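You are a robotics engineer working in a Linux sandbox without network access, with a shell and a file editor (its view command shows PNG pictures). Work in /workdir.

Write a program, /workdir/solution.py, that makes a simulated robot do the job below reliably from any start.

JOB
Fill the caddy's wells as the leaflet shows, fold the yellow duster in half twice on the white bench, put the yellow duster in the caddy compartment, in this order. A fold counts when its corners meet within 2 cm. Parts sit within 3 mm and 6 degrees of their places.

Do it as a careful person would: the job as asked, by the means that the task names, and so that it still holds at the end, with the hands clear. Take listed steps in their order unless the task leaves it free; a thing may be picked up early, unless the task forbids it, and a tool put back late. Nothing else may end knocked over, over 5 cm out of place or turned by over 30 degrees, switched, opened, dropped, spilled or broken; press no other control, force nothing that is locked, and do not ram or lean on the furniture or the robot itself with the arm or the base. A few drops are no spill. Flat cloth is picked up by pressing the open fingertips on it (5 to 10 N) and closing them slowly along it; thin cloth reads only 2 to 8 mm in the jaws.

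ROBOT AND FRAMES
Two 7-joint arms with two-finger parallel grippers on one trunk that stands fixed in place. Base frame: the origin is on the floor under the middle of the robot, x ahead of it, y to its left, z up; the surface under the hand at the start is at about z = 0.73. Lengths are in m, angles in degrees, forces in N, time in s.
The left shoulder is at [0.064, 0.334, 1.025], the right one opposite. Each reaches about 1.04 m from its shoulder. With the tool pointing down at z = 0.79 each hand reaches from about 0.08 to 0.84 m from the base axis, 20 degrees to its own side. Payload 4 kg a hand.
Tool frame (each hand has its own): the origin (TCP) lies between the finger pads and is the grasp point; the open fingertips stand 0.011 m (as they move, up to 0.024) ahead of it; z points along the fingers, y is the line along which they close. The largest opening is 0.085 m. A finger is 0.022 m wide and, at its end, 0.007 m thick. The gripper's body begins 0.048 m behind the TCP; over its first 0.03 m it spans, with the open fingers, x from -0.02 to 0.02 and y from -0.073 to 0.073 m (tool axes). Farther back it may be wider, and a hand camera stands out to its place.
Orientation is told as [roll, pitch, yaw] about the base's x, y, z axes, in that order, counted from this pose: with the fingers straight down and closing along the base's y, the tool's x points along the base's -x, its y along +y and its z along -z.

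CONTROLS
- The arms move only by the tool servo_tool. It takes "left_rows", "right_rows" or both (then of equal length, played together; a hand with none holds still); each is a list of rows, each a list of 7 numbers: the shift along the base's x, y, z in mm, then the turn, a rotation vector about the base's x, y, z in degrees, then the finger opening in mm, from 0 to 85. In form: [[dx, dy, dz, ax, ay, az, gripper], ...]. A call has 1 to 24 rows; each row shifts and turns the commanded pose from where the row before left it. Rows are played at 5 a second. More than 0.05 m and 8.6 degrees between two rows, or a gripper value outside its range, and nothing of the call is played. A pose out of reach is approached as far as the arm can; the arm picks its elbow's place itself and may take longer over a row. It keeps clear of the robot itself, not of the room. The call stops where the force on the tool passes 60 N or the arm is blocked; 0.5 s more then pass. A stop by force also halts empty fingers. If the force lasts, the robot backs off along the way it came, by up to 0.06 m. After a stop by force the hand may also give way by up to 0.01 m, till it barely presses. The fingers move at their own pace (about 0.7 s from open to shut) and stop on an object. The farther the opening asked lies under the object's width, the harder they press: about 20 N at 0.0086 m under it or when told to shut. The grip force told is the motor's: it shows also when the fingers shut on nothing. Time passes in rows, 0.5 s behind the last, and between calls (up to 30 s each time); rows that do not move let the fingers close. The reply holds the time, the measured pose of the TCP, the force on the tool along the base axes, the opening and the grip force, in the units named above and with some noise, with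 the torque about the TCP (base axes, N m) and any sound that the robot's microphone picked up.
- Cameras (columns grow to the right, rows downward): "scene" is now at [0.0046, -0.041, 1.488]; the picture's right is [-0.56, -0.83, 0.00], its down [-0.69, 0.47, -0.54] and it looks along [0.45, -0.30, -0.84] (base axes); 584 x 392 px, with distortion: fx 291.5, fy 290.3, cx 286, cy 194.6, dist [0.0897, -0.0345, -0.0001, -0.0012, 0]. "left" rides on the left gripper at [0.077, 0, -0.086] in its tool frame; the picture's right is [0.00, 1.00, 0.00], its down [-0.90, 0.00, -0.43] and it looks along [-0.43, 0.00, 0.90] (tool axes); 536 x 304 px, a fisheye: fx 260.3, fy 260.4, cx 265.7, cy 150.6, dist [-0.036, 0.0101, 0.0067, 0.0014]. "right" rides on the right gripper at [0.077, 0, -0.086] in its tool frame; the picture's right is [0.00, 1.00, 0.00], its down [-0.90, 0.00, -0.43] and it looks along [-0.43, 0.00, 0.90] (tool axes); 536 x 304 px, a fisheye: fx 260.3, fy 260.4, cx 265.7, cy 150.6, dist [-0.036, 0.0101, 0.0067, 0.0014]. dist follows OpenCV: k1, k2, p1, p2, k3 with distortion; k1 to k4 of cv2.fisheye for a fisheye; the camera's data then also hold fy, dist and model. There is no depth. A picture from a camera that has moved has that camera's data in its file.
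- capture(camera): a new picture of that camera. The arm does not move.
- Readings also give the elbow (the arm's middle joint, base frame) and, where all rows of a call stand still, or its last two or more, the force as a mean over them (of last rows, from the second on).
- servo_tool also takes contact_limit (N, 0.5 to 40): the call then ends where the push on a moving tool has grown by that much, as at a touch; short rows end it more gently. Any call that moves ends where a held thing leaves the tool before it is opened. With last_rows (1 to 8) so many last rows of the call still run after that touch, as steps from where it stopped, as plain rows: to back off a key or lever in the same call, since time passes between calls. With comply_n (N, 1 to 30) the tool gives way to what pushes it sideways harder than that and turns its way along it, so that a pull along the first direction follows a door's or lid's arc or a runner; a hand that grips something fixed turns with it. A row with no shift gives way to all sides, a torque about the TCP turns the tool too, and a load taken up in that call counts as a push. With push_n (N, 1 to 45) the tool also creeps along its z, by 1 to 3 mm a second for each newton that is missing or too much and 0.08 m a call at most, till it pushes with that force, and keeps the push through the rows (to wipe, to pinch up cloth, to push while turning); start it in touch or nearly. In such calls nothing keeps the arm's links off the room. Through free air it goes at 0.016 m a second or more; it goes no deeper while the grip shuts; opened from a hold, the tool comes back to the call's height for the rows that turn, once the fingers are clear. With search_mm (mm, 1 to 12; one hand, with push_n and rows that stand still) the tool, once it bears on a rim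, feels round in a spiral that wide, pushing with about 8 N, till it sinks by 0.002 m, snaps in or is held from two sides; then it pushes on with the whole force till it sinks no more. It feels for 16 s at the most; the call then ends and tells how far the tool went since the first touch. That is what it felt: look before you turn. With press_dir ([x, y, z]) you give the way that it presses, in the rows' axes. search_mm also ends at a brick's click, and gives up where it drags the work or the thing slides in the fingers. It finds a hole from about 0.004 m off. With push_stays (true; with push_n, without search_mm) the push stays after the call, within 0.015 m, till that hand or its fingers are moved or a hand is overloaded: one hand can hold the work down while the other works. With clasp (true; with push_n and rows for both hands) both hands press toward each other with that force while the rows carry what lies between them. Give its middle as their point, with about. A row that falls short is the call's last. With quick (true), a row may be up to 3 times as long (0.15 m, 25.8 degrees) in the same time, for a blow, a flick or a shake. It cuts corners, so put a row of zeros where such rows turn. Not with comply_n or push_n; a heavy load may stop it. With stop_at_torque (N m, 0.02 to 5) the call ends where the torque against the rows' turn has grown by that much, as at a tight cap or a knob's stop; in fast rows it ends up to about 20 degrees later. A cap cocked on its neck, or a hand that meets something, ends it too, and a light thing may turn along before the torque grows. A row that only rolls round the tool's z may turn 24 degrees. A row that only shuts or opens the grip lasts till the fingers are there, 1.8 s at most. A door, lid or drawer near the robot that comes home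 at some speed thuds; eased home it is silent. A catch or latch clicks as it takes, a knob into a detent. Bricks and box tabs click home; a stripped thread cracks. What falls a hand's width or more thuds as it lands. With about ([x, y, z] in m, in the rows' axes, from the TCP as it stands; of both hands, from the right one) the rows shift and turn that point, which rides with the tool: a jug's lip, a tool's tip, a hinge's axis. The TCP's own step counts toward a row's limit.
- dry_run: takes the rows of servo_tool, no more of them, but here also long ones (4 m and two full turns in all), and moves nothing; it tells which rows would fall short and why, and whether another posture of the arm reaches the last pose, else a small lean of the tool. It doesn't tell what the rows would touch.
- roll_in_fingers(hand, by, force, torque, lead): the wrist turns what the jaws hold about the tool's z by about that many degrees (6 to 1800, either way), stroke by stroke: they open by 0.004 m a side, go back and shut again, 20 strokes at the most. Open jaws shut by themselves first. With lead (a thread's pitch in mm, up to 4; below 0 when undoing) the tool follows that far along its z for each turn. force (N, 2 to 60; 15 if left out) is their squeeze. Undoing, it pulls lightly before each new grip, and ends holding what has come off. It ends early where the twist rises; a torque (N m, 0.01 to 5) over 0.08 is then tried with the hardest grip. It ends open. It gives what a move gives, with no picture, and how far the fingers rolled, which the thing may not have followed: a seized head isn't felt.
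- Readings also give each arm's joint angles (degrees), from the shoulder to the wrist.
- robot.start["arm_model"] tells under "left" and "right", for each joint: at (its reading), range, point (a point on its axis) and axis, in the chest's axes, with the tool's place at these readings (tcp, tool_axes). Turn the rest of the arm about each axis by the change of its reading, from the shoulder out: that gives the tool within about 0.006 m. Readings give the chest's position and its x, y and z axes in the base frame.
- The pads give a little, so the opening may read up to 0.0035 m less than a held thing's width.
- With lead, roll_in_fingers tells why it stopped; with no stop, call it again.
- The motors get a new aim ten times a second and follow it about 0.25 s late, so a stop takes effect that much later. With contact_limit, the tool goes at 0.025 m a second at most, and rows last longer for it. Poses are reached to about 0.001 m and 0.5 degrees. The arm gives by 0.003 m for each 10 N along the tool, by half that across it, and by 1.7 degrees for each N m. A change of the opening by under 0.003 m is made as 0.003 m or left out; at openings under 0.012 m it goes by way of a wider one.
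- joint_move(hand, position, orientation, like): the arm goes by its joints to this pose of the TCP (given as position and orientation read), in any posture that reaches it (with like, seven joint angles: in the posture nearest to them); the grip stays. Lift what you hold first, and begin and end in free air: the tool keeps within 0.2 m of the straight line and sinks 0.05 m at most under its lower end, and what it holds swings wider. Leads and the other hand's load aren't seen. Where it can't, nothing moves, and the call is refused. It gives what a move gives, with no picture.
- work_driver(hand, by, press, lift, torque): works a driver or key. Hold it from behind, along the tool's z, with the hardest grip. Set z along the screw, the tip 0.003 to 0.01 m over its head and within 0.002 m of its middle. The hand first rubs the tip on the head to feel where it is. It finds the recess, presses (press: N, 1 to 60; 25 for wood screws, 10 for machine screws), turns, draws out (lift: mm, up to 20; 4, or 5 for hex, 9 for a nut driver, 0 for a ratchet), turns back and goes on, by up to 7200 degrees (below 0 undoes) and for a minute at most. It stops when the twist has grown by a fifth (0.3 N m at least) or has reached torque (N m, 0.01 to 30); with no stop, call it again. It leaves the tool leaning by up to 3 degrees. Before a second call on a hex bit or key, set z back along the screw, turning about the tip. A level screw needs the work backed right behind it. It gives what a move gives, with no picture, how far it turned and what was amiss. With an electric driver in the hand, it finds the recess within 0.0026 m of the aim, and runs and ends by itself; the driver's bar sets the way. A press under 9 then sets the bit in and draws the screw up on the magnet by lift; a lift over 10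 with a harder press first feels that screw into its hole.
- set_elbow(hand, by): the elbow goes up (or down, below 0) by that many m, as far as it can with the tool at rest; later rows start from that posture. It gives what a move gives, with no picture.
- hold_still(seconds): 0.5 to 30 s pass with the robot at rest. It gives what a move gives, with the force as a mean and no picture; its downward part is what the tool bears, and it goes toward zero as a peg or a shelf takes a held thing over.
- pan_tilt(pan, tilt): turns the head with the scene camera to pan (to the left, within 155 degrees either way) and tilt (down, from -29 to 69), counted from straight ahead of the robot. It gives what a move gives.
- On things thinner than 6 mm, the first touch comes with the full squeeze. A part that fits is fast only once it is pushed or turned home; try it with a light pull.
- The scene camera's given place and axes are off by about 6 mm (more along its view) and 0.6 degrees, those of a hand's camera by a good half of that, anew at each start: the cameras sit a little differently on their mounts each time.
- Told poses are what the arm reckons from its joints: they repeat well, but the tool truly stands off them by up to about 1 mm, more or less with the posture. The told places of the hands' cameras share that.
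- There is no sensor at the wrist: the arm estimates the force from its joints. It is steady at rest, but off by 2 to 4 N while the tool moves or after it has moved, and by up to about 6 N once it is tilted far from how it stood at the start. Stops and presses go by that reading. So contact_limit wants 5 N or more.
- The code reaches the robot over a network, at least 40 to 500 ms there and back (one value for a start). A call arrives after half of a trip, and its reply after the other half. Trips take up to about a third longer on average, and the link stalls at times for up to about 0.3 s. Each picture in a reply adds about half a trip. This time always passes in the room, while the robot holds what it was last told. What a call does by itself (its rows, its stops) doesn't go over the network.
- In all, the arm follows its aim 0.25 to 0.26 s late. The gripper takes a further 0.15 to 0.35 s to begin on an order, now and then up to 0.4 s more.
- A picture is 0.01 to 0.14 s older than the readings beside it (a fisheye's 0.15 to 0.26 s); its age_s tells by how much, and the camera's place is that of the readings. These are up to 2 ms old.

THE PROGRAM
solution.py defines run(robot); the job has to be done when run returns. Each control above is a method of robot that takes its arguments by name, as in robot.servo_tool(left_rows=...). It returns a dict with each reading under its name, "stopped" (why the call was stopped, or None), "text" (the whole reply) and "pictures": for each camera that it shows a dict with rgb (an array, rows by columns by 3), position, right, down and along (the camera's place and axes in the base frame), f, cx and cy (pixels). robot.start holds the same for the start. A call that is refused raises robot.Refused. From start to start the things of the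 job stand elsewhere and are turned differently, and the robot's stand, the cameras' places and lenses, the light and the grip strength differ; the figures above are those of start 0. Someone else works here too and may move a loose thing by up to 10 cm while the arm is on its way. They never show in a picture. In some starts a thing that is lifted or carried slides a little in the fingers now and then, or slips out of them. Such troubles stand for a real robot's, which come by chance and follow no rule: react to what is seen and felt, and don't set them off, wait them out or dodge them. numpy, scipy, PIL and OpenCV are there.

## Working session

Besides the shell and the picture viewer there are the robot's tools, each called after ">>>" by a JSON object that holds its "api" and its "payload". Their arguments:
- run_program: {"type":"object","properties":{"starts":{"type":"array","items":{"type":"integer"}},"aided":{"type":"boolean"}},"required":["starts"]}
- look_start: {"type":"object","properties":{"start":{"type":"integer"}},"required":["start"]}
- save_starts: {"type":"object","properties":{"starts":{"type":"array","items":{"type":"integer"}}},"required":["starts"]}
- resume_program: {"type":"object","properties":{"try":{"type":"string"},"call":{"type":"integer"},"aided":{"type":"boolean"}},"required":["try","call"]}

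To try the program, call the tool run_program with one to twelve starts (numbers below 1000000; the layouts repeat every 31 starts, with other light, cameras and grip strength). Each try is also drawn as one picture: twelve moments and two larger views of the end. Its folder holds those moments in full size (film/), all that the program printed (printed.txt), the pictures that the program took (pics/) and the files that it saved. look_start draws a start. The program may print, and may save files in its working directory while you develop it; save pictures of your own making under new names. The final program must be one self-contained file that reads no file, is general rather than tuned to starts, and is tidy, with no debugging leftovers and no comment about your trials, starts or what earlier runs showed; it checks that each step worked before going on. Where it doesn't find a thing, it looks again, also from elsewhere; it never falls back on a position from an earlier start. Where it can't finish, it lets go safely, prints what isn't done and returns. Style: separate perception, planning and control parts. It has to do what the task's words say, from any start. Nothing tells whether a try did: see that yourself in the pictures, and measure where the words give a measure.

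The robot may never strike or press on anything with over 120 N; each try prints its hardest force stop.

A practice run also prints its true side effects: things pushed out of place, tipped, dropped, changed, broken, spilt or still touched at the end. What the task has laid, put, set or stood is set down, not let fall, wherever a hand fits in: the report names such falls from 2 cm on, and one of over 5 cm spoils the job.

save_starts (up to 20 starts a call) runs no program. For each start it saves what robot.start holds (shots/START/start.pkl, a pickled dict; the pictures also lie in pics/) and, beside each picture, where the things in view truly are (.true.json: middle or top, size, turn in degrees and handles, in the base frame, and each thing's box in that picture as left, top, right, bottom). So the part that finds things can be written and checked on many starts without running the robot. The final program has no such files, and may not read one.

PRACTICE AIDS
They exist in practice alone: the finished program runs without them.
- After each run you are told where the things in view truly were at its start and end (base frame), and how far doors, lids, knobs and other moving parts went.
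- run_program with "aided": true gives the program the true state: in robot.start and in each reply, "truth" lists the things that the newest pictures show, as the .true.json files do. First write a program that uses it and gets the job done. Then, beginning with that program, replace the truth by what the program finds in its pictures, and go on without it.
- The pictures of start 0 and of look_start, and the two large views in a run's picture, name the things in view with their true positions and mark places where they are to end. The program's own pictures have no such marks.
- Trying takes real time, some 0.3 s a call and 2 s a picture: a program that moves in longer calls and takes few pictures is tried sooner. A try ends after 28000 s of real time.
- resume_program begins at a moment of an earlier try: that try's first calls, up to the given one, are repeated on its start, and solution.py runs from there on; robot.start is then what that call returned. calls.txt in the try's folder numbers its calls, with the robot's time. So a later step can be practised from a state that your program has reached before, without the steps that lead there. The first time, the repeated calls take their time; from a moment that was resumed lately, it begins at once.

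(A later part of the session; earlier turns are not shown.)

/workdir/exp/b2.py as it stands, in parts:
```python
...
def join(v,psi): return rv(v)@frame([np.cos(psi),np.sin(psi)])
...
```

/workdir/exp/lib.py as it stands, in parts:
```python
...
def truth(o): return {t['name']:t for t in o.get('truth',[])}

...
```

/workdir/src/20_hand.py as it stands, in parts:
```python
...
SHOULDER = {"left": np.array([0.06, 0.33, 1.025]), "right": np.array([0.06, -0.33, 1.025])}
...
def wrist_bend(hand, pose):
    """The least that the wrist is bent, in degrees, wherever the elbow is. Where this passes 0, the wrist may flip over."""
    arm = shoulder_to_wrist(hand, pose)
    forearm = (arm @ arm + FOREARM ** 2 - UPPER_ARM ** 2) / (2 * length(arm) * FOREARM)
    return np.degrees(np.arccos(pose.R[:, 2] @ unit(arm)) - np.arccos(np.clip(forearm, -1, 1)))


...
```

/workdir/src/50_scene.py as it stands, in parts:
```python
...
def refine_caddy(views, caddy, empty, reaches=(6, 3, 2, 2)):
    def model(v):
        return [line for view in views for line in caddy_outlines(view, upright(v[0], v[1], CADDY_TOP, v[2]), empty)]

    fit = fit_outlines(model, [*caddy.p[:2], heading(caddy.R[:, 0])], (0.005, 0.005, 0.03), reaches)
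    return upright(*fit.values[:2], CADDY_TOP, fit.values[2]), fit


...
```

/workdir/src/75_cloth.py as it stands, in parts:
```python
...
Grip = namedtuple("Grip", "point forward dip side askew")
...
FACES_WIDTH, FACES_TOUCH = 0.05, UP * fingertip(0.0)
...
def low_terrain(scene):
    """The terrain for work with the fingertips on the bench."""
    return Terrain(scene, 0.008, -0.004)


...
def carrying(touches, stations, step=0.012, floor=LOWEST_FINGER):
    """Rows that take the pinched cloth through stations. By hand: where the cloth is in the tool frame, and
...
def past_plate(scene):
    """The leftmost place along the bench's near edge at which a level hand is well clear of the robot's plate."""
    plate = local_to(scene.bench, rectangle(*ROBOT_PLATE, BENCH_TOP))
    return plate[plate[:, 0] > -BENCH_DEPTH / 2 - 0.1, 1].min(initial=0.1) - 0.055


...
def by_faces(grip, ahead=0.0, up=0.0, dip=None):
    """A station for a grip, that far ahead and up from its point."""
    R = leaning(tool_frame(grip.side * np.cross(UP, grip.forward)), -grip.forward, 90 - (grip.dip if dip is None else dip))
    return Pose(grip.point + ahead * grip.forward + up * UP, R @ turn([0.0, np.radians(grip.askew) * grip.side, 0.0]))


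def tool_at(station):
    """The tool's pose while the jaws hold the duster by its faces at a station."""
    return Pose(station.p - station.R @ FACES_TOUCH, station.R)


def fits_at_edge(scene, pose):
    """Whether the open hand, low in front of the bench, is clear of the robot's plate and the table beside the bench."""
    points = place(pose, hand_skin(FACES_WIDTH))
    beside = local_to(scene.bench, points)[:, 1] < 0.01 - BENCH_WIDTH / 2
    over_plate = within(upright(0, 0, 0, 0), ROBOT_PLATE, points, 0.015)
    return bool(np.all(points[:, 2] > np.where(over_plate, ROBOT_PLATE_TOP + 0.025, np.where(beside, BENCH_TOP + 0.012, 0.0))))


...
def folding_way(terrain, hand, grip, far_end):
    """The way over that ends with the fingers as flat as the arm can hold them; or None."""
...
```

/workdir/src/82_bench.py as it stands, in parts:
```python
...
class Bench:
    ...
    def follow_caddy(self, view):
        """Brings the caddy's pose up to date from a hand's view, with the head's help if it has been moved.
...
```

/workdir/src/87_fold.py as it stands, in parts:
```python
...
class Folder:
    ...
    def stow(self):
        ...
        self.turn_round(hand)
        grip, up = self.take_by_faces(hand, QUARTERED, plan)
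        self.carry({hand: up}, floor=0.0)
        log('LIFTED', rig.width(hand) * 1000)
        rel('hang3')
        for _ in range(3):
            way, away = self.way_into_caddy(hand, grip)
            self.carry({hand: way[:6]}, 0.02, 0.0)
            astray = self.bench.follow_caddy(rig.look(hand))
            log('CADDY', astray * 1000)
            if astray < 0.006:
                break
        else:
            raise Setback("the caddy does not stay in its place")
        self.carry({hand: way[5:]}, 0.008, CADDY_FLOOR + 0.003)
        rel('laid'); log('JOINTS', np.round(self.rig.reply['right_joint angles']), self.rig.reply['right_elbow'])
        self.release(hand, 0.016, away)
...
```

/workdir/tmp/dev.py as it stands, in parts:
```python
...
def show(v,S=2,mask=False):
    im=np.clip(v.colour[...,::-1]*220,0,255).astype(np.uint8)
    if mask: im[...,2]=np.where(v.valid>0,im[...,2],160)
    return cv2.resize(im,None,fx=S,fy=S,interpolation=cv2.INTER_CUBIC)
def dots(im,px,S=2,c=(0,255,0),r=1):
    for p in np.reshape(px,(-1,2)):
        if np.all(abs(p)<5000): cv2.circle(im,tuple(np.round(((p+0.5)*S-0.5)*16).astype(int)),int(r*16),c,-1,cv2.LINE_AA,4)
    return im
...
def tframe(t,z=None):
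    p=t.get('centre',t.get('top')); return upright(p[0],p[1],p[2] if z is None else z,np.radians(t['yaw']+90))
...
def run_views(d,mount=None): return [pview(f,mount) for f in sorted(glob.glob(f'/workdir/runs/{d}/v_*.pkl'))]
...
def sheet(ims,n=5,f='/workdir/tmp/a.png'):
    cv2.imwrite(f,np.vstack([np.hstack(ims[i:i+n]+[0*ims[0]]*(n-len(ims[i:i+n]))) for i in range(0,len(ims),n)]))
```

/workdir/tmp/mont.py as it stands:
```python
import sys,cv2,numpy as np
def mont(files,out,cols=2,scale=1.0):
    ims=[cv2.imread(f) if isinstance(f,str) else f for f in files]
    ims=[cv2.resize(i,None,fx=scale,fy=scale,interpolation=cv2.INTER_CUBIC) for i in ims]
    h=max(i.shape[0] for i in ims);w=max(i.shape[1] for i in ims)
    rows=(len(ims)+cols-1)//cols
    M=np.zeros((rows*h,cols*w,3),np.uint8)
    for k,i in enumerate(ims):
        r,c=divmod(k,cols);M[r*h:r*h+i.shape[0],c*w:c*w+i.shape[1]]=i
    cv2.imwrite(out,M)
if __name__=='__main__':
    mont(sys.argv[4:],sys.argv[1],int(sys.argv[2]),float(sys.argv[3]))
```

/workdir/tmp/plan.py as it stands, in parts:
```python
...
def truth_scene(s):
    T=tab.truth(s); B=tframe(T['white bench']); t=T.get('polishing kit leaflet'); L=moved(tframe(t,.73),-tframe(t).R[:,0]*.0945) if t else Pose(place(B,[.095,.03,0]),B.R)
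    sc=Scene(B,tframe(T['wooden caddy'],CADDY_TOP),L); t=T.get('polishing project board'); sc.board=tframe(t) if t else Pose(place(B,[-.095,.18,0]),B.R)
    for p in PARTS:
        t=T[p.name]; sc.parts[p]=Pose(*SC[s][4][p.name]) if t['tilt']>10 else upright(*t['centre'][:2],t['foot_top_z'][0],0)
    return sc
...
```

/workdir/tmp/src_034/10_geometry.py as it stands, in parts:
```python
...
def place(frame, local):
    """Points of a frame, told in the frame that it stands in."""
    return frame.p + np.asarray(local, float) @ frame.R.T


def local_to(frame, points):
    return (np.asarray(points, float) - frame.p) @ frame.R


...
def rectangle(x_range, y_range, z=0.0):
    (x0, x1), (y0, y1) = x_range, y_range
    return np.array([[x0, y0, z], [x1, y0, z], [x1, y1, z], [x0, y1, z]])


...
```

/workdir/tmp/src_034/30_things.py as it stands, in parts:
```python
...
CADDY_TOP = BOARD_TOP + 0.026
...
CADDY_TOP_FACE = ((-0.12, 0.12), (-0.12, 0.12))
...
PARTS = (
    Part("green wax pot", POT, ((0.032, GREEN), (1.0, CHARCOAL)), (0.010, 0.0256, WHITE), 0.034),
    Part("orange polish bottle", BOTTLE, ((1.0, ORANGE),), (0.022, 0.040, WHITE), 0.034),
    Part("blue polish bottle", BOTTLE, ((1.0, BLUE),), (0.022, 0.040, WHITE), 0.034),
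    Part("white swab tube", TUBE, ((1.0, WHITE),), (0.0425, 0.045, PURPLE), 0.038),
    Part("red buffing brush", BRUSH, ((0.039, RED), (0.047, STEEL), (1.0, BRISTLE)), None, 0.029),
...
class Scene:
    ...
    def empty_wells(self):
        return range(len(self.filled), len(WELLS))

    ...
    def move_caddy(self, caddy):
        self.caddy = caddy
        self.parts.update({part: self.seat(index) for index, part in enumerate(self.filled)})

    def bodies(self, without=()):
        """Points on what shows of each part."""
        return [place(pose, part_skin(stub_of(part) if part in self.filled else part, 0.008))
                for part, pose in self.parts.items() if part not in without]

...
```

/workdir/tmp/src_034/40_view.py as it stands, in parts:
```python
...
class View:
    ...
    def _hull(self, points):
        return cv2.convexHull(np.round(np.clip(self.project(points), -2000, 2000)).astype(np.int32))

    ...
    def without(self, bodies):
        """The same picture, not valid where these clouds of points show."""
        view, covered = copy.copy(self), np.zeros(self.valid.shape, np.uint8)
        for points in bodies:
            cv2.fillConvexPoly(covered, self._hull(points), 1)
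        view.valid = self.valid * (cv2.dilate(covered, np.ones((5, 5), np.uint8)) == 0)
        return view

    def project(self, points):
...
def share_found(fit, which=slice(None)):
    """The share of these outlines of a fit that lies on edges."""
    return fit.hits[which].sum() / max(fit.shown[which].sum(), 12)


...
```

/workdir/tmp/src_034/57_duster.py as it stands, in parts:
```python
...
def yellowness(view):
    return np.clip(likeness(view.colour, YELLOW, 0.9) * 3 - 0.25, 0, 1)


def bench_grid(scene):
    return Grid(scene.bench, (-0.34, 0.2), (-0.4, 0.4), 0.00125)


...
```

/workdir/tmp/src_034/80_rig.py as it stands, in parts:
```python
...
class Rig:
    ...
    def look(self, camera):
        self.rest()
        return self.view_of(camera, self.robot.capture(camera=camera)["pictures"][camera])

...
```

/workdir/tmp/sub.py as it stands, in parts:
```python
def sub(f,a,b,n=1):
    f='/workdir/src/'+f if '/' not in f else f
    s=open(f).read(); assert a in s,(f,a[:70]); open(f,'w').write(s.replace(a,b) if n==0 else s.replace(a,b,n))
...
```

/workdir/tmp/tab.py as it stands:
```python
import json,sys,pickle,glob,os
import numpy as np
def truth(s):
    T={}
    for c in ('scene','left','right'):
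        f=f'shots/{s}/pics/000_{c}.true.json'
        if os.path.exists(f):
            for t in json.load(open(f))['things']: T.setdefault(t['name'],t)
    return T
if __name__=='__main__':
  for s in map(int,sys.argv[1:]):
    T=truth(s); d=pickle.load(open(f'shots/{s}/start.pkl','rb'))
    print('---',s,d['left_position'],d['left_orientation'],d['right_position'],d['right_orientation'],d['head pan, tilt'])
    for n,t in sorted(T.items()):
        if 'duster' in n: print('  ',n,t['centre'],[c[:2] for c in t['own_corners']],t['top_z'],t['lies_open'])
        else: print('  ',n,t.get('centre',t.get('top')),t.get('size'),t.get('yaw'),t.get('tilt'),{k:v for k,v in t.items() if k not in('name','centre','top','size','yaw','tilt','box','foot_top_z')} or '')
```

```bash
cd /workdir; for s in 28 21 18 7 22 11; do echo == $s; awk '/REL swung/{f=1} f{print} /REL fold2/{exit}' runs/037_start$s/log.txt | grep -E "REL (dragged|clamped|laid2|fold2|low)|FOLD WAY|LOW|CLAMP|JOINTS|FIND|STOP|SHORT|REARR" | sed 's/np.float64//g; s/  */ /g' | cut -c1-170; done
```

```text
== 28
 435.6 FIND 1 (array([0, 0, 1, 1]), '(-322 -122) (-72 -114) (-73 10) (-329 2)', array([0., 0., 6., 0.]))
 439.2 FIND 2 (array([1, 1, 1, 1]), '(-322 -119) (-75 -110) (-72 10) (-329 2)', array([-3., -4., 7., -3.]))
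 439.2 REL dragged (-323 -123 -2) (-74 -113 2) (-76 -110 1) (-325 -113 -3) max 250 top 11 
 439.2 FOLD WAY (18, -1, 0) 0.08 71
 456.8 LOW None [-81. 116. -47. 137. 22. -20. 22.] [-2.1 -0.8 1. ]
 456.8 REL low (-323 -123 -2) (-74 -113 2) (-76 -110 1) (-325 -113 -3) max 250 top 11 
 465.7 REL clamped (-323 -123 3) (-74 -113 2) (-76 -110 1) (-325 -112 3) max 251 top 11 
 465.7 CLAMP 2.0 [-0.4 -1.5 1. ]
 477.8 REL laid2 (-164 -119 23) (-146 -86 2) (-151 -83 1) (-166 -107 27) max 44 top 27 
 477.8 JOINTS [ 41. 71. 27. 43. -19. 88. -66.] [0.365, -0.074, 1.1619] (-178 -53)
 489.8 FIND 1 (array([1, 1, 0, 1]), '(-273 -110) (-160 -118) (-153 12) (-283 26)', array([-10., 6., 7., 12.]))
 493.2 FIND 2 (array([1, 1, 0, 1]), '(-274 -109) (-160 -118) (-153 12) (-283 26)', array([-9., 6., 7., 12.]))
 493.2 REL fold2 (-159 -119 1) (-146 -86 2) (-151 -84 1) (-161 -109 2) max 36 top 21 
== 21
 327.2 FIND 1 (array([0, 0, 1, 1]), '(-319 -114) (-69 -110) (-72 14) (-321 10)', array([ 0., 0., -2., 0.]))
 329.6 FIND 2 (array([1, 1, 1, 1]), '(-321 -115) (-75 -105) (-72 15) (-321 10)', array([-3., -4., -1., 0.]))
 329.6 REL dragged (-323 -118 -2) (-73 -106 2) (-74 -105 1) (-323 -110 -3) max 250 top 11 
 329.6 FOLD WAY (18, -1, 0) 0.08 63
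 344.2 LOW None [-89. 108. -46. 137. 23. -15. 18.] [ 1. 0.7 -0.4]
 344.2 REL low (-323 -118 -2) (-73 -106 2) (-74 -105 1) (-323 -110 -3) max 250 top 11 
 350.8 REL clamped (-323 -117 0) (-73 -106 2) (-74 -105 1) (-324 -109 0) max 251 top 11 
 350.8 CLAMP 2.0 [ 0.9 0.1 -0.2]
 361.7 REL laid2 (-164 -115 19) (-148 -93 2) (-152 -92 1) (-165 -108 21) max 31 top 24 
 361.7 JOINTS [ 33. 72. 16. 41. -6. 93. -68.] [0.3991, -0.1171, 1.1542] (-178 -47)
 371.4 FIND 1 (array([1, 1, 1, 1]), '(-274 -109) (-158 -115) (-157 30) (-277 21)', array([-8., 21., -3., 7.]))
 371.4 REL fold2 (-158 -116 1) (-147 -94 2) (-151 -92 1) (-160 -110 2) max 25 top 16 
== 18
 329.2 FIND 1 (array([1, 1, 0, 0]), '(-322 -121) (-72 -107) (-79 17) (-328 3)', array([ 0., 0., -0., 0.]))
 331.7 FIND 2 (array([1, 1, 1, 1]), '(-322 -121) (-73 -106) (-72 22) (-328 10)', array([-1., 4., 6., 6.]))
 331.7 REL dragged (-322 -122 1) (-72 -107 2) (-74 -107 1) (-324 -113 0) max 252 top 11 
 331.7 FOLD WAY (18, -1, 0) 0.08 63
 342.7 LOW None [-87. 105. -46. 135. 37. -12. 2.] [ 1.2 -1.6 0.2]
 342.7 REL low (-322 -122 1) (-72 -107 2) (-74 -107 1) (-324 -113 0) max 252 top 11 
 349.7 REL clamped (-321 -122 2) (-72 -107 2) (-74 -107 1) (-324 -113 2) max 252 top 11 
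 349.7 CLAMP 2.0 [ 0.6 -3.7 1. ]
 360.7 REL laid2 (-158 -115 16) (-149 -100 2) (-153 -98 1) (-159 -106 20) max 23 top 24 
 360.7 JOINTS [ 31. 72. 6. 39. 4. 94. -70.] [0.4079, -0.13, 1.1512] (-175 -46)
 370.3 FIND 1 (array([1, 1, 1, 1]), '(-275 -112) (-156 -113) (-158 22) (-277 16)', array([-4., 11., -4., 4.]))
 370.3 REL fold2 (-154 -114 1) (-149 -100 2) (-153 -98 1) (-156 -108 3) max 16 top 18 
== 7
 373.9 FOLD WAY (18, -1, 0) 0.08 67
 386.3 LOW None [-89. 108. -49. 133. 21. -12. 18.] [-1.1 2.8 -3.6]
 386.3 REL low (-325 -94 -1) (-77 -97 2) (-79 -97 1) (-326 -85 -2) max 250 top 11 
 394.0 REL clamped (-325 -94 4) (-77 -97 2) (-79 -97 1) (-327 -84 3) max 251 top 11 
 394.0 CLAMP 2.0 [-0.9 0. -5.5]
 405.7 REL laid2 (-167 -96 22) (-152 -87 2) (-156 -87 1) (-170 -85 27) max 31 top 27 
 405.7 JOINTS [ 30. 70. 18. 44. -8. 88. -66.] [0.405, -0.1361, 1.168] (-182 -32)
 416.1 FIND 1 (array([1, 1, 1, 1]), '(-281 -91) (-159 -95) (-151 33) (-268 42)', array([-2., 5., -7., 10.]))
 416.1 REL fold2 (-162 -99 2) (-152 -87 2) (-155 -87 1) (-163 -89 3) max 15 top 20 
== 22
 348.6 FIND 1 (array([0, 0, 1, 1]), '(-320 -153) (-70 -145) (-70 -21) (-327 -29)', array([0., 0., 7., 0.]))
 351.3 FIND 2 (array([1, 1, 1, 1]), '(-322 -152) (-74 -142) (-71 -21) (-327 -29)', array([-2., -2., 7., -1.]))
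 351.3 REL dragged (-323 -154 -1) (-73 -142 2) (-74 -139 1) (-324 -143 -2) max 251 top 10 
 351.3 FOLD WAY (18, -1, 0) 0.08 67
 366.6 LOW None [-90. 108. -53. 130. -7. -5. 44.] [-0.9 -1.6 1.6]
 366.6 REL low (-323 -154 -1) (-73 -142 2) (-74 -139 1) (-324 -143 -2) max 251 top 10 
 373.7 REL clamped (-323 -154 4) (-73 -142 2) (-74 -139 1) (-323 -142 4) max 250 top 11 
 373.7 CLAMP 2.1 [ 0.7 -1. 2.3]
 385.0 REL laid2 (-152 -146 19) (-151 -146 2) (-154 -144 1) (-159 -138 26) max 27 top 26 
 385.0 JOINTS [ 33. 71. 26. 43. -14. 90. -60.] [0.3992, -0.119, 1.1569] (-175 -84)
 395.0 FIND 1 (array([1, 1, 1, 1]), '(-275 -147) (-148 -148) (-149 -23) (-267 -16)', array([ 3., 1., -6., 7.]))
 395.0 REL fold2 (-149 -149 3) (-151 -146 2) (-154 -144 1) (-152 -139 4) max 10 top 16 
== 11
 353.1 FOLD WAY (18, -1, 0) 0.08 67
 364.0 LOW None [-89. 105. -54. 126. 27. -2. 7.] [-1.7 -1.7 -0.4]
 364.0 REL low (-326 -129 -6) (-77 -126 2) (-80 -126 1) (-328 -118 -7) max 251 top 11 
 371.0 REL clamped (-327 -128 5) (-78 -126 2) (-80 -126 1) (-329 -117 4) max 251 top 11 
 371.0 CLAMP 2.2 [-1.6 -2. 0.9]
 382.1 REL laid2 (-161 -124 22) (-157 -132 2) (-159 -131 1) (-166 -115 27) max 32 top 27 
 382.1 JOINTS [ 25. 71. 8. 41. 2. 89. -65.] [0.4229, -0.169, 1.163] (-185 -63)
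 391.6 FIND 1 (array([1, 1, 1, 1]), '(-281 -131) (-158 -132) (-153 -10) (-274 2)', array([-0., -2., -2., 9.]))
 391.6 REL fold2 (-156 -126 3) (-157 -132 2) (-160 -131 1) (-159 -117 4) max 15 top 17 
```

```bash
cd /workdir; cat tmp/cv.py; cat tmp/cw.py; ls runs/037_start28 | tail -40 | tr '\n' ' '; ls runs/037_start28/film
```

```text
from plan import *
# usage: cv.py RUN start:caller:index ... : pictures by the calling function
run=sys.argv[1]; ims=[]; S=float(os.environ.get('S',.7)); C=int(os.environ.get('C',4))
for arg in sys.argv[2:]:
    s,fn,idx=arg.split(':'); V=[v for v in run_views(f'{run}_start{s}') if fn in v.by[1:3]]
    for v in [V[int(i)] for i in idx.split(',') if -len(V)<=int(i)<len(V)]:
        im=show(v,2); t=v.truth and v.truth.get('yellow duster')
        if t: dots(im,v.project(np.array(t['own_corners'])),2,(255,0,0),2)
        im=cv2.resize(im,None,fx=S/2,fy=S/2,interpolation=cv2.INTER_AREA); cv2.putText(im,s+' '+v.tag[:3]+' '+v.by[1]+' '+v.by[2],(3,12),0,0.45,(0,0,255),1); ims.append(im)
ims+=[0*ims[0]]*(-len(ims)%C)
sheet(ims,C)
from plan import *
# usage: cw.py RUN n starts... : last n right-hand pictures, full
run=sys.argv[1]; a,b=(int(x) if x else None for x in sys.argv[2].split(':')); ims=[]; S=float(os.environ.get('S',.6)); C=int(os.environ.get('C',4))
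for s in sys.argv[3:]:
    V=[v for v in run_views(f'{run}_start{s}') if os.environ.get('CAM','right') in v.tag][a:b]
    for v in V:
        im=show(v,2); t=v.truth.get('yellow duster')
        if t: dots(im,v.project(np.array(t['own_corners'])),2,(255,0,0),2)
        im=cv2.resize(im,None,fx=S/2,fy=S/2,interpolation=cv2.INTER_AREA); cv2.putText(im,s+' '+v.tag[:3]+' '+v.by[1]+' '+v.by[2],(3,12),0,0.45,(0,0,255),1); ims.append(im)
    ims+=[0*ims[0]]*(-len(ims)%C)
sheet(ims,C)
v_141_left.pkl v_149_left.pkl v_155_right.pkl v_158_right.pkl v_161_right.pkl v_164_right.pkl v_168_right.pkl v_172_right.pkl v_176_right.pkl v_187_right.pkl v_193_left.pkl v_194_right.pkl v_206_left.pkl v_207_right.pkl v_217_right.pkl v_226_right.pkl v_229_right.pkl v_233_right.pkl v_244_right.pkl v_247_right.pkl v_252_right.pkl v_255_right.pkl v_261_right.pkl v_265_right.pkl v_272_right.pkl v_275_right.pkl v_279_right.pkl v_290_right.pkl v_294_right.pkl v_307_right.pkl v_311_right.pkl v_322_right.pkl v_327_right.pkl v_330_right.pkl v_336_right.pkl v_338_right.pkl v_343_right.pkl v_346_right.pkl v_354_right.pkl v_357_right.pkl 00_0s.png
01_22s.png
02_61s.png
03_87s.png
04_109s.png
05_157s.png
06_195s.png
07_274s.png
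08_345s.png
09_434s.png
10_600s.png
11_652s.png
```

```bash
cd /workdir; cat > tmp/u15.py <<'E'
from plan import *
log=lambda *a:0
hand='right'
for s in map(int,sys.argv[1:]):
    sc=truth_scene(s); sc.filled=list(PARTS); sc.move_caddy(sc.caddy); T=low_terrain(sc)
    print(s,np.round(local_to(sc.bench,SHOULDER['right'])[:2],2),np.round(local_to(sc.bench,SHOULDER['left'])[:2],2))
    for y in (-0.04,-0.08,-0.12,-0.16,-0.19):
        if y>past_plate(sc): continue
        o=[]
        for askew in (0,12,22,30):
            grip=Grip(place(sc.bench,[-.304,y,.002]),sc.bench.R[:,0],18,-1,askew); far=place(sc.bench,[-.075,y,0])
            way=folding_way(T,hand,grip,far)
            if not way or not fits_at_edge(sc,tool_at(by_faces(grip))): o.append('-'); continue
            m=[wrist_bend(hand,p) for p in carrying({hand:FACES_TOUCH},{hand:way},floor=0)[hand]]
            o.append('m%d pull%d dip%d'%(min(m),round(1000*(0.2*0+(-0.171-0.002+0.08-local_to(sc.bench,way[-1].p)[0]))),round(np.degrees(np.arcsin(-way[-1].R[2,2]/np.cos(np.radians(askew)))))))
        print('  ',y,' | '.join(o))
E
python3 tmp/u15.py 3 28 10 2 5 16 13 0; for s in 28 21 18 7 22 11 51 81 130; do grep -h "REL fold1" runs/037_start$s/log.txt | cut -c1-100;  grep -h "PRESS" runs/037_start$s/log.txt | grep "), (" | sed 's/np.float64//g' | tail -1; done
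```

```text
3 [-0.79  0.15] [-0.32  0.62]
 382.2 REL fold1 (-284 -8 1) (-286 -257 1) (-281 -254 1) (-275 -9 1) max 250 top 20 gap 9
 338.3 PRESS [((-2.4), 9, (6.2)), ((-2.1), 9, (5.7))]
 283.6 REL fold1 (-285 -1 1) (-285 -252 1) (-280 -249 1) (-279 -4 1) max 251 top 20 gap 6
 247.6 PRESS [((-2.1), 9, (6.4)), ((-1.9), 9, (5.9))]
 284.2 REL fold1 (-289 -6 1) (-285 -257 1) (-280 -253 1) (-280 -7 1) max 250 top 18 gap 8
 246.9 PRESS [((-2.3), 9, (5.6)), ((-2.5), 9, (5.2))]
 349.2 REL fold1 (-284 11 1) (-283 -239 2) (-278 -234 1) (-277 10 1) max 250 top 17 gap 7
 310.7 PRESS [((-2.0), 9, (5.6)), ((-2.1), 9, (7.1))]
 303.1 REL fold1 (-286 -37 1) (-285 -287 1) (-280 -283 1) (-274 -38 1) max 250 top 18 gap 12
 265.7 PRESS [((-1.8), 9, (5.5)), ((-2.3), 9, (5.3))]
 332.5 REL fold1 (-284 -18 1) (-286 -267 2) (-282 -263 1) (-275 -18 1) max 250 top 17 gap 9
 295.6 PRESS [((-2.2), 9, (6.2)), ((-2.2), 9, (6.1))]
 489.4 REL fold1 (-285 12 1) (-285 -238 2) (-284 -232 1) (-276 11 1) max 250 top 21 gap 9
 444.1 PRESS [((-2.2), 9, (5.9)), ((-1.8), 9, (5.0))]
 318.8 REL fold1 (-284 -98 1) (-286 -347 2) (-280 -343 1) (-275 -98 1) max 250 top 19 gap 9
 283.1 PRESS [((-2.8), 9, (5.8)), ((-1.9), 9, (5.7))]
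 398.1 REL fold1 (-280 -40 1) (-284 -290 2) (-279 -288 1) (-271 -43 1) max 250 top 19 gap 9
 360.9 PRESS [((-2.1), 9, (7.1)), ((-2.0), 9, (6.0))]Traceback (most recent call last):
  File "/workdir/tmp/u15.py", line 12, in <module>
    way=folding_way(T,hand,grip,far)
  File "/workdir/src/75_cloth.py", line 230, in folding_way
    log('FOLD WAY', grip[2:], pull, dip)
    ^^^
NameError: name 'log' is not defined
```

```bash
cd /workdir; echo 'log=lambda *a:0' >> tmp/dev.py; python3 tmp/u15.py 3 28 10 2 5 16 13 0
```

```text
3 [-0.79  0.15] [-0.32  0.62]
   -0.04 m-41 pull88 dip79 | m-15 pull88 dip83 | m6 pull88 dip87 | m21 pull88 dip89
   -0.08 m-33 pull88 dip83 | m-6 pull88 dip87 | m13 pull88 dip89 | m28 pull88 dip81
   -0.12 m-24 pull88 dip87 | m2 pull88 dip89 | m21 pull88 dip85 | m35 pull88 dip77
   -0.16 m-15 pull88 dip87 | m9 pull88 dip85 | m28 pull88 dip77 | -
   -0.19 m-9 pull88 dip89 | m14 pull88 dip81 | m33 pull88 dip73 | -
28 [-0.74  0.1 ] [-0.27  0.57]
   -0.04 m-28 pull88 dip67 | m-22 pull88 dip71 | m-1 pull88 dip75 | m13 pull88 dip75
   -0.08 m-34 pull88 dip71 | m-13 pull88 dip75 | m7 pull88 dip79 | m21 pull88 dip83
   -0.12 m-29 pull88 dip71 | m-4 pull88 dip79 | m15 pull88 dip83 | m29 pull88 dip87
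   -0.16 m-22 pull88 dip75 | m3 pull88 dip79 | m22 pull88 dip87 | m36 pull88 dip89
   -0.19 m-15 pull88 dip79 | m9 pull88 dip83 | m27 pull88 dip89 | -
10 [-0.74  0.15] [-0.27  0.62]
   -0.04 m-34 pull88 dip71 | m-11 pull88 dip75 | m9 pull88 dip79 | m23 pull88 dip83
   -0.08 m-27 pull88 dip75 | m-2 pull88 dip79 | m16 pull88 dip83 | m31 pull88 dip87
   -0.12 m-20 pull88 dip75 | m5 pull88 dip83 | m24 pull88 dip87 | m38 pull88 dip85
   -0.16 m-11 pull88 dip79 | m12 pull88 dip87 | m31 pull88 dip85 | m45 pull88 dip81
   -0.19 m-5 pull88 dip83 | m18 pull88 dip89 | m36 pull88 dip81 | -
2 [-0.69  0.15] [-0.22  0.62]
   -0.04 m-21 pull88 dip63 | m-4 pull88 dip67 | m13 pull88 dip67 | m27 pull88 dip71
   -0.08 m-20 pull88 dip63 | m2 pull88 dip67 | m21 pull88 dip75 | m34 pull88 dip79
   -0.12 m-14 pull88 dip67 | m10 pull88 dip71 | m28 pull88 dip79 | m41 pull88 dip83
   -0.16 m-6 pull88 dip71 | m17 pull88 dip79 | m34 pull88 dip83 | m48 pull88 dip89
   -0.19 m0 pull88 dip75 | m22 pull88 dip79 | m39 pull88 dip87 | -
5 [-0.69  0.2 ] [-0.22  0.67]
   -0.04 - | - | - | -
   -0.08 m-12 pull88 dip67 | m12 pull88 dip75 | m29 pull88 dip79 | m42 pull88 dip87
   -0.12 m-4 pull88 dip71 | m19 pull88 dip79 | m36 pull88 dip87 | m49 pull88 dip89
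   -0.16 m2 pull88 dip75 | m25 pull88 dip83 | m43 pull88 dip89 | m56 pull88 dip81
   -0.19 m7 pull88 dip79 | m30 pull88 dip87 | m48 pull88 dip81 | -
16 [-0.74  0.2 ] [-0.27  0.67]
   -0.04 m-25 pull88 dip75 | m0 pull88 dip79 | m18 pull88 dip83 | m32 pull88 dip87
   -0.08 m-17 pull88 dip75 | m7 pull88 dip83 | m25 pull88 dip87 | m39 pull88 dip85
   -0.12 m-9 pull88 dip79 | m14 pull88 dip87 | m32 pull88 dip85 | m46 pull88 dip77
   -0.16 m-1 pull88 dip83 | m21 pull88 dip89 | m39 pull88 dip77 | -
   -0.19 m3 pull88 dip87 | m26 pull88 dip85 | m45 pull88 dip73 | -
13 [-0.64  0.25] [-0.17  0.72]
   -0.04 m-4 pull88 dip59 | m18 pull88 dip67 | m35 pull88 dip71 | m48 pull88 dip75
   -0.08 m2 pull88 dip63 | m25 pull88 dip71 | m42 pull88 dip79 | m54 pull88 dip83
   -0.12 m9 pull88 dip67 | m31 pull88 dip75 | m48 pull88 dip83 | m61 pull88 dip85
   -0.16 m15 pull88 dip71 | m37 pull88 dip83 | m54 pull88 dip89 | m67 pull88 dip77
   -0.19 m20 pull88 dip75 | m42 pull88 dip87 | m59 pull88 dip81 | -
0 [-0.44  0.05] [-0.44  0.71]
   -0.16 m17 pull8 dip43 | m19 pull8 dip43 | m34 pull8 dip43 | m45 pull8 dip43
   -0.19 m14 pull8 dip43 | m24 pull8 dip43 | m38 pull8 dip43 | -
```

```bash
cd /workdir; cat > tmp/u16.py <<'E'
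from plan import *
ims=[]
for s in sys.argv[2:]:
    V=[v for v in run_views(f'{sys.argv[1]}_start{s}') if 'stow' in v.by[1:2] and 'right' in v.tag]
    V=[v for v in run_views(f'{sys.argv[1]}_start{s}') if v.by[0]=='look' and v.by[1]=='stow'] or V
    for v in V[-1:]:
        T=tab.truth(int(s)%31); t=v.truth.get('wooden caddy') or T['wooden caddy']; c=tframe(t,CADDY_TOP)
        sc=truth_scene(int(s)%31); sc.filled=list(PARTS); sc.move_caddy(c)
        caddy,fit=refine_caddy([v.without(sc.bodies())],c,sc.empty_wells())
        print(s,round(share_found(fit),2),(caddy.p-c.p)*1000)
        im=show(v,2); dots(im,v.project(place(c,rectangle(*CADDY_TOP_FACE))),2); im=cv2.resize(im,None,fx=.45,fy=.45,interpolation=cv2.INTER_AREA); cv2.putText(im,s,(3,12),0,.5,(0,0,255)); ims.append(im)
ims+=[0*ims[0]]*(-len(ims)%3); sheet(ims[:6],3)
E
python3 tmp/u16.py 037 18 21 22 130 28 156 7 11 15 51 81 120; grep -n "def refine_caddy" -A32 src/50_scene.py; grep -n "def share_found" -B45 -A6 src/40_view.py
```

```text
18 0.46 [-0.078   1.4593  0.    ]
21 0.6 [-0.436   0.1513  0.    ]
22 0.58 [-0.4567  0.4018  0.    ]
130 0.55 [0.4638 0.2345 0.    ]
28 0.57 [-1.6789 -0.4844  0.    ]
156 0.8 [-0.7213 -0.7458  0.    ]
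7 0.59 [ 0.0888 -0.2786  0.    ]
11 0.56 [ 0.3385 -0.9666  0.    ]
15 0.74 [ 0.7962 -1.1746  0.    ]
51 0.67 [-0.5508  1.099   0.    ]
81 0.79 [0.2161 0.9601 0.    ]
120 0.78 [0.5734 0.5983 0.    ]
36:def refine_caddy(views, caddy, empty, reaches=(6, 3, 2, 2)):
37-    def model(v):
38-        return [line for view in views for line in caddy_outlines(view, upright(v[0], v[1], CADDY_TOP, v[2]), empty)]
39-
40-    fit = fit_outlines(model, [*caddy.p[:2], heading(caddy.R[:, 0])], (0.005, 0.005, 0.03), reaches)
41-    return upright(*fit.values[:2], CADDY_TOP, fit.values[2]), fit
42-
43-
44-def calibrate(views, caddy, empty):
45-    """The caddy's pose and the camera's place on its mount, from views with the hand turned different ways."""
46-    def model(v):
47-        return [line for view in views for line in caddy_outlines(view.mounted(v[4:]), upright(*v[:4]), empty)]
48-
49-    fit = fit_outlines(model, [*caddy.p[:2], CADDY_TOP, heading(caddy.R[:, 0])] + [0.0] * 6,
50-                       [0.004, 0.004, 0.0004, 0.02] + [0.003] * 3 + [0.006] * 3, (24, 18, 13, 9, 6, 4, 3, 2, 2))
51-    return upright(*fit.values[:2], CADDY_TOP, fit.values[3]), fit
52-
53-
54-def find_caddy(views, bench, before=None):
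55-    """The wooden square on the bench, turned so that its dark wells lie at its back, or much as it was before."""
56-    grid = Grid(bench, (-0.45, 0.35), (-0.5, 0.5), 0.004)
57-    wood = grid.paint(views, [likeness(view.colour, WOOD) for view in views], CADDY_TOP)
58-    squares = [polygon(rectangle((-half, half), (-half, half)), 30)[0] for half in (0.03, 0.07, 0.113, 0.13, 0.15)]
59-    weights = np.repeat([0.25, 0.25, 0.5, -0.5, -0.25], 120) / 120
60-    score, middle, yaw = grid.best({yaw: grid.match(wood, np.concatenate(squares), weights, yaw)
61-                                    for yaw in np.radians(np.arange(0, 90, 3))})
62-    if score < 0.25:
63-        return None
64-    yaws = yaw + np.arange(4) * np.pi / 2
65-    if before is not None:
66-        return upright(*middle[:2], CADDY_TOP, max(yaws, key=lambda yaw: along(yaw) @ before.R[:, 0]))
67-    grid = Grid(upright(*middle, yaw), (-0.14, 0.14), (-0.14, 0.14), 0.002)
68-    darkness = -grid.paint(views, [np.clip(view.colour[..., 0], 0.45, 0.85) for view in views], CADDY_TOP, 0.7)
107-    spots = (pixels[:, None, None] + offsets[:, None, None] * outward[:, None, None]
108-             + np.array([-1.0, 0.0, 1.0])[:, None] * forward[:, None, None])
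109-    light = (view.at(view.colour, spots) ** GAMMA).mean(axis=2)
110-    profile = light / (GAMMA * (light.mean(axis=1, keepdims=True) + 0.01) ** (1 - 1 / GAMMA))
111-    slope = ndimage.gaussian_filter1d(profile, 1.2, axis=1, order=1, mode="nearest") * 2
112-    slope = length(slope) if outline.change is None else slope @ unit(outline.change)
113-    slope = slope[:, 2:-2] * (view.at(view.valid, spots[:, 2:-2, 1]) > 0.99)
114-    offsets = offsets[2:-2]
115-    before, here, after = slope[:, :-2], slope[:, 1:-1], slope[:, 2:]
116-    peaks = (here > before) & (here >= after) & (before != 0) & (after != 0)
117-    best = np.argmax(peaks * here * np.exp(-0.5 * (offsets[1:-1] / reach) ** 2), axis=1)
118-    before, here, after, peak = (a[np.arange(len(best)), best] for a in (before, here, after, peaks))
119-    offset = offsets[1:-1][best] + 0.25 * (after - before) / np.maximum(2 * here - before - after, 1e-6) * peak
120-    clarity = np.clip((here * peak - 0.004 - 1.6 * view.grain) / 0.04, 0, 1)
121-    return pixels + offset[:, None] * outward, outward, clarity, view.at(view.valid, pixels) > 0.99
122-
123-
124-def fit_outlines(model, guess, spread, reaches=(6, 3, 2, 2)):
125-    """The values, about `spread` from the guess, for which the model's outlines lie on edges.
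126-
127-    With them, for each outline, how many of its points found an edge and how many were in view.
128-    """
129-    guess, spread = np.array(guess, float), np.array(spread, float)
130-    values = guess.copy()
131-    for reach in reaches:
132-        outlines = model(values)
133-        edges, outward, clarity, shown = joined(find_edges(line, reach) for line in outlines if len(line.points))
134-
135-        def misses(trial):
136-            pixels = np.concatenate([line.view.project(line.points) for line in model(trial)])
137-            return np.sum((pixels - edges) * outward, axis=1)
138-
139-        miss = misses(values)
140-        slopes = np.column_stack([(misses(values + step) - miss) * 100 for step in np.diag(spread / 100)])
141-        step = np.zeros(len(values))
142-        for _ in range(6):
143-            weighted = slopes.T * clarity / (1 + ((miss + slopes @ step) / (0.25 * reach)) ** 2) ** 2
144-            step = -np.linalg.solve(weighted @ slopes + np.eye(len(step)), weighted @ miss + (values - guess) / spread)
145-        values += step * spread
146-        miss += slopes @ step
147-    owner = np.repeat(np.arange(len(outlines)), [len(line.points) for line in outlines])
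148-    hits = (abs(miss) < 0.8) & (clarity > 0.1)
149-    return Fit(values, np.bincount(owner, hits, len(outlines)), np.bincount(owner, shown, len(outlines)))
150-
151-
152:def share_found(fit, which=slice(None)):
153-    """The share of these outlines of a fit that lies on edges."""
154-    return fit.hits[which].sum() / max(fit.shown[which].sum(), 12)
155-
156-
157-def tint(colour):
158-    """Brightness and two axes of hue, on a scale of ratios."""
```

View /workdir/tmp/a.png

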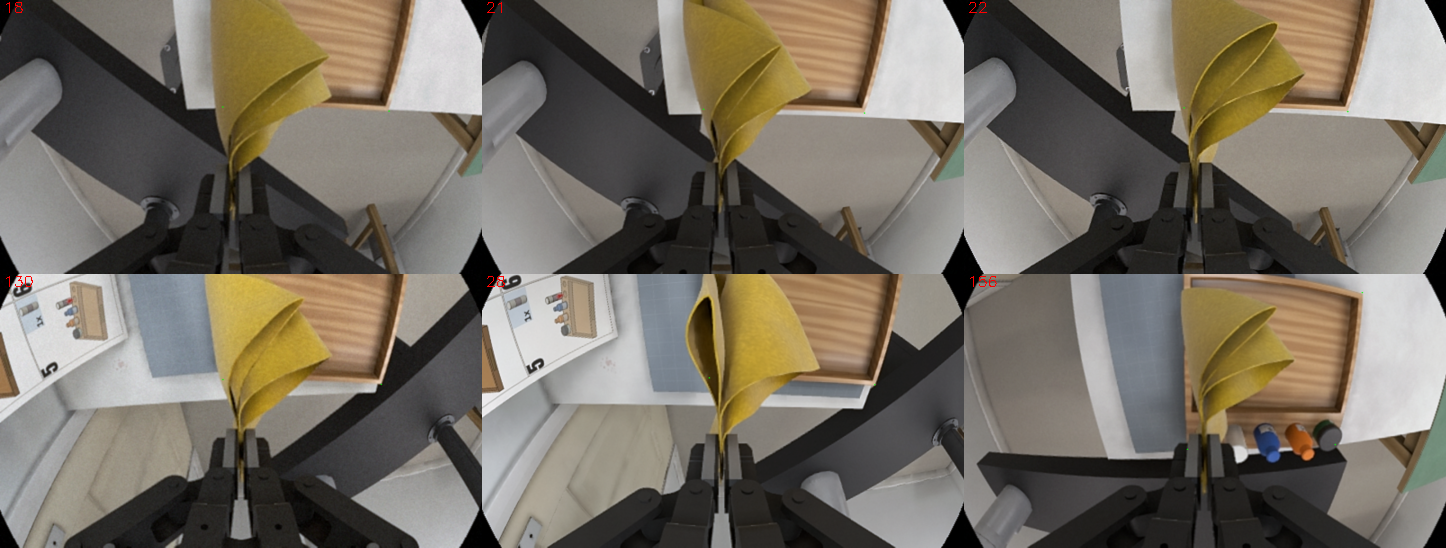

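```bash
cd /workdir; sed -n 1,100p src/40_view.py; sed -n 1,35p src/50_scene.py
```

```text
# --------------------------------------------------------------------------------------
# Perception: pictures and edges
# --------------------------------------------------------------------------------------

GAMMA = 2.2


class View:
    """A white-balanced picture with its camera. Pixels that show the hand are not valid."""

    def __init__(self, picture, tool=None, opening=0.0, mount=(0.0,) * 6):
        u, _, v = np.linalg.svd(np.array([picture["right"], picture["down"], picture["along"]], float).T)
        self.told = Pose(np.array(picture["position"], float), u @ v)
        self.focal = np.array([picture["f"], picture.get("fy", picture["f"])])
        self.centre = np.array([picture["cx"], picture["cy"]])
        self.distortion = np.array(picture.get("dist", (0.0,) * 5), float)
        self.fisheye = picture.get("model") == "fisheye"
        self.tool, self.opening = tool, opening
        self.camera = self.mounted(mount).camera
        rgb = np.asarray(picture["rgb"], np.float32)
        self.valid = self._valid_pixels(rgb)
        colour = rgb / self._white(rgb)
        self.colour = np.where(rgb > 250, colour.max(axis=2, keepdims=True), colour)
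        slopes = length(cv2.Sobel(self.colour, -1, 1, 0) / 8)
        self.grain = np.median(slopes[(self.valid > 0) & (rgb.max(axis=2) < 250) & (self.colour.max(axis=2) > 0.45)])

    def _valid_pixels(self, rgb):
        valid = (cv2.blur(rgb.max(axis=2), (3, 3)) > 6).astype(np.uint8)
        if self.tool is not None:
            for link in hand_links(self.opening)[:-2]:
                faces = [polygon(face, 12)[0] for face in link] + [link.reshape(-1, 3)]
                cv2.fillConvexPoly(valid, self._hull(place(self.tool, np.concatenate(faces))), 0)
        return cv2.erode(valid, np.ones((7, 7), np.uint8), borderValue=0).astype(np.float32)

    def _hull(self, points):
        return cv2.convexHull(np.round(np.clip(self.project(points), -2000, 2000)).astype(np.int32))

    def _white(self, rgb):
        """The colour of the brightest surfaces, with its tint taken from where they aren't overexposed."""
        def brightest(pixels):
            darkest = pixels.min(axis=1)
            low, high = np.percentile(darkest, [96, 99.5])
            return np.median(pixels[(darkest >= low) & (darkest <= high)], axis=0)

        pixels = cv2.blur(rgb, (5, 5))[self.valid > 0][::5]
        white = brightest(pixels[pixels.max(axis=1) < 240])
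        return white * np.max(brightest(pixels) / white)

    def mounted(self, mount):
        """The same picture, with the camera shifted and turned on its mount by these six values."""
        view = copy.copy(self)
        view.camera = compose(self.told, Pose(np.array(mount[:3]), turn(mount[3:])))
        return view

    def without(self, bodies):
        """The same picture, not valid where these clouds of points show."""
        view, covered = copy.copy(self), np.zeros(self.valid.shape, np.uint8)
        for points in bodies:
            cv2.fillConvexPoly(covered, self._hull(points), 1)
        view.valid = self.valid * (cv2.dilate(covered, np.ones((5, 5), np.uint8)) == 0)
        return view

    def project(self, points):
        x, y, z = np.moveaxis(local_to(self.camera, points), -1, 0)
        if self.fisheye:
            radius = np.hypot(x, y) + 1e-12
            angle = np.arctan2(radius, z)
            gain = angle * np.polyval([*self.distortion[3::-1], 1.0], angle ** 2) / radius
            return np.stack([x * gain, y * gain], axis=-1) * self.focal + self.centre
        depth = np.maximum(z, 0.4 * np.hypot(x, y) + 1e-6)
        x, y = x / depth, y / depth
        k1, k2, p1, p2, k3 = self.distortion
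        square = x * x + y * y
        gain = np.polyval([k3, k2, k1, 1.0], np.minimum(square, 1.8))
        bent = [x * gain + 2 * p1 * x * y + p2 * (square + 2 * x * x),
                y * gain + 2 * p2 * x * y + p1 * (square + 2 * y * y)]
        return np.stack(bent, axis=-1) * self.focal + self.centre

    def at(self, image, pixels):
        """An image of this view, read between its pixels."""
        rows = pixels.astype(np.float32).reshape(len(pixels), -1, 2)
        values = cv2.remap(image, rows, None, cv2.INTER_LINEAR)
        return values.reshape(pixels.shape[:-1] + image.shape[2:])

    def sample(self, image, points):
        """An image of this view at points of the room, and whether the view shows them."""
        pixels = self.project(points)
        return self.at(image, pixels), self.at(self.valid, pixels) > 0.99


Outline = namedtuple("Outline", "view points tangents change")
Fit = namedtuple("Fit", "values hits shown")


def placed_outline(view, frame, curve, change=None):
    """A curve of a thing, with the inside on its left as seen; `change` is the colour step outward."""
    return Outline(view, place(frame, curve[0]), curve[1] @ frame.R.T, change)


def find_edges(outline, reach):
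# --------------------------------------------------------------------------------------
# Perception: bench, leaflet and caddy
# --------------------------------------------------------------------------------------

ROBOT = upright(0.0, 0.0, 0.0, 0.0)


def bench_rim():
    """The bench's left, near and right edges."""
    a, b, c, d = rectangle((-BENCH_DEPTH / 2, BENCH_DEPTH / 2 - 0.08), (-BENCH_WIDTH / 2, BENCH_WIDTH / 2))
    return joined([segment(c, d, 50), segment(d, a, 70), segment(a, b, 50)])


def refine_bench(views, bench, reaches=(5, 3, 2)):
    def model(v):
        return [placed_outline(view, upright(v[0], v[1], BENCH_TOP, v[2]), bench_rim(), (-1, -1, -1)) for view in views]

    x, y, yaw = fit_outlines(model, [*bench.p[:2], heading(bench.R[:, 0])], (0.01, 0.01, 0.03), reaches).values
    return upright(x, y, BENCH_TOP, yaw)


def find_bench(views):
    grid = Grid(ROBOT, (-0.2, 1.4), (-1.1, 1.1), 0.008)
    whiteness = grid.paint(views, [np.clip(view.colour.min(axis=2), 0.4, 0.9) for view in views], BENCH_TOP, 0.5)
    marks = contrast_marks(bench_rim(), 0.016)
    score, middle, yaw = grid.best({yaw: grid.match(whiteness, *marks, yaw) for yaw in np.radians(np.arange(-90, 91, 2))})
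    return refine_bench(views, upright(*middle[:2], BENCH_TOP, yaw)) if score > 0.12 else None


def caddy_outlines(view, caddy, empty):
    """The caddy's top edges, with the rims of the wells that are empty."""
    hollows = [circle(WELLS[k].centre, WELLS[k].radius, 40) for k in empty] + [polygon(rectangle(*COMPARTMENT), 15)]
    return [placed_outline(view, caddy, joined(hollows), WOOD), placed_outline(view, caddy, polygon(rectangle(*CADDY_TOP_FACE), 20))]
```

```bash
cd /workdir; cat > tmp/e.py <<'E'
from sub import *
sub('src/40_view.py','''        view, covered = copy.copy(self), np.zeros(self.valid.shape, np.uint8)
        for points in bodies:
            cv2.fillConvexPoly(covered, self._hull(points), 1)
        view.valid = self.valid * (cv2.dilate(covered, np.ones((5, 5), np.uint8)) == 0)
        return view
''','''        covered = np.zeros(self.valid.shape, np.uint8)
        for points in bodies:
            cv2.fillConvexPoly(covered, self._hull(points), 1)
        return self.masked(covered)

    def masked(self, covered):
        """The same picture, not valid at and next to these pixels."""
        view = copy.copy(self)
        view.valid = self.valid * (cv2.dilate(covered, np.ones((5, 5), np.uint8)) == 0)
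        return view
''')
sub('src/57_duster.py','''def bench_grid(''','''def past_duster(view):
    """The same picture, not valid where the duster shows."""
    yellow = cv2.morphologyEx((yellowness(view) > 0.5).astype(np.uint8), cv2.MORPH_OPEN, np.ones((5, 5), np.uint8))
    return view.masked(cv2.morphologyEx(yellow, cv2.MORPH_CLOSE, np.ones((15, 15), np.uint8)))


def bench_grid(''')
sub('src/87_fold.py','follow_caddy(rig.look(hand))','follow_caddy(past_duster(rig.look(hand)))')
sub('tmp/u16.py','        caddy,fit=refine','        v=past_duster(v); caddy,fit=refine')
sub('tmp/u16.py','show(v,2)','show(v,2,True)')
E
PYTHONPATH=tmp python3 tmp/e.py; python3 tmp/u16.py 037 18 21 22 130 28 156 7 11 15 51 81 120 | tr '\n' ';'; python3 tmp/u16.py 034 78 96 133 181 227 284 313 | tr '\n' ';'
```

```text
18 0.67 [-0.1341  1.4377  0.    ];21 0.94 [-0.4049  0.1674  0.    ];22 0.72 [-0.423   0.4249  0.    ];130 0.82 [0.49   0.1999 0.    ];28 0.71 [-1.7045 -0.4376  0.    ];156 0.81 [-0.6993 -0.7469  0.    ];7 0.77 [ 0.0146 -0.3429  0.    ];11 0.94 [ 0.3326 -0.9682  0.    ];15 0.82 [ 0.7998 -1.1758  0.    ];51 0.77 [-0.5578  1.0974  0.    ];81 0.8 [0.1909 0.923  0.    ];120 0.79 [0.5657 0.5992 0.    ];78 0.9 [ 1.6374 -0.5167  0.    ];96 0.83 [ 0.5541 -0.6771  0.    ];133 0.89 [-0.2347 -0.2256  0.    ];181 0.83 [1.1117 0.9465 0.    ];227 0.87 [ 0.7008 -0.583   0.    ];284 0.75 [-0.4385 -1.0246  0.    ];313 0.94 [0.7879 0.4343 0.    ];
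```

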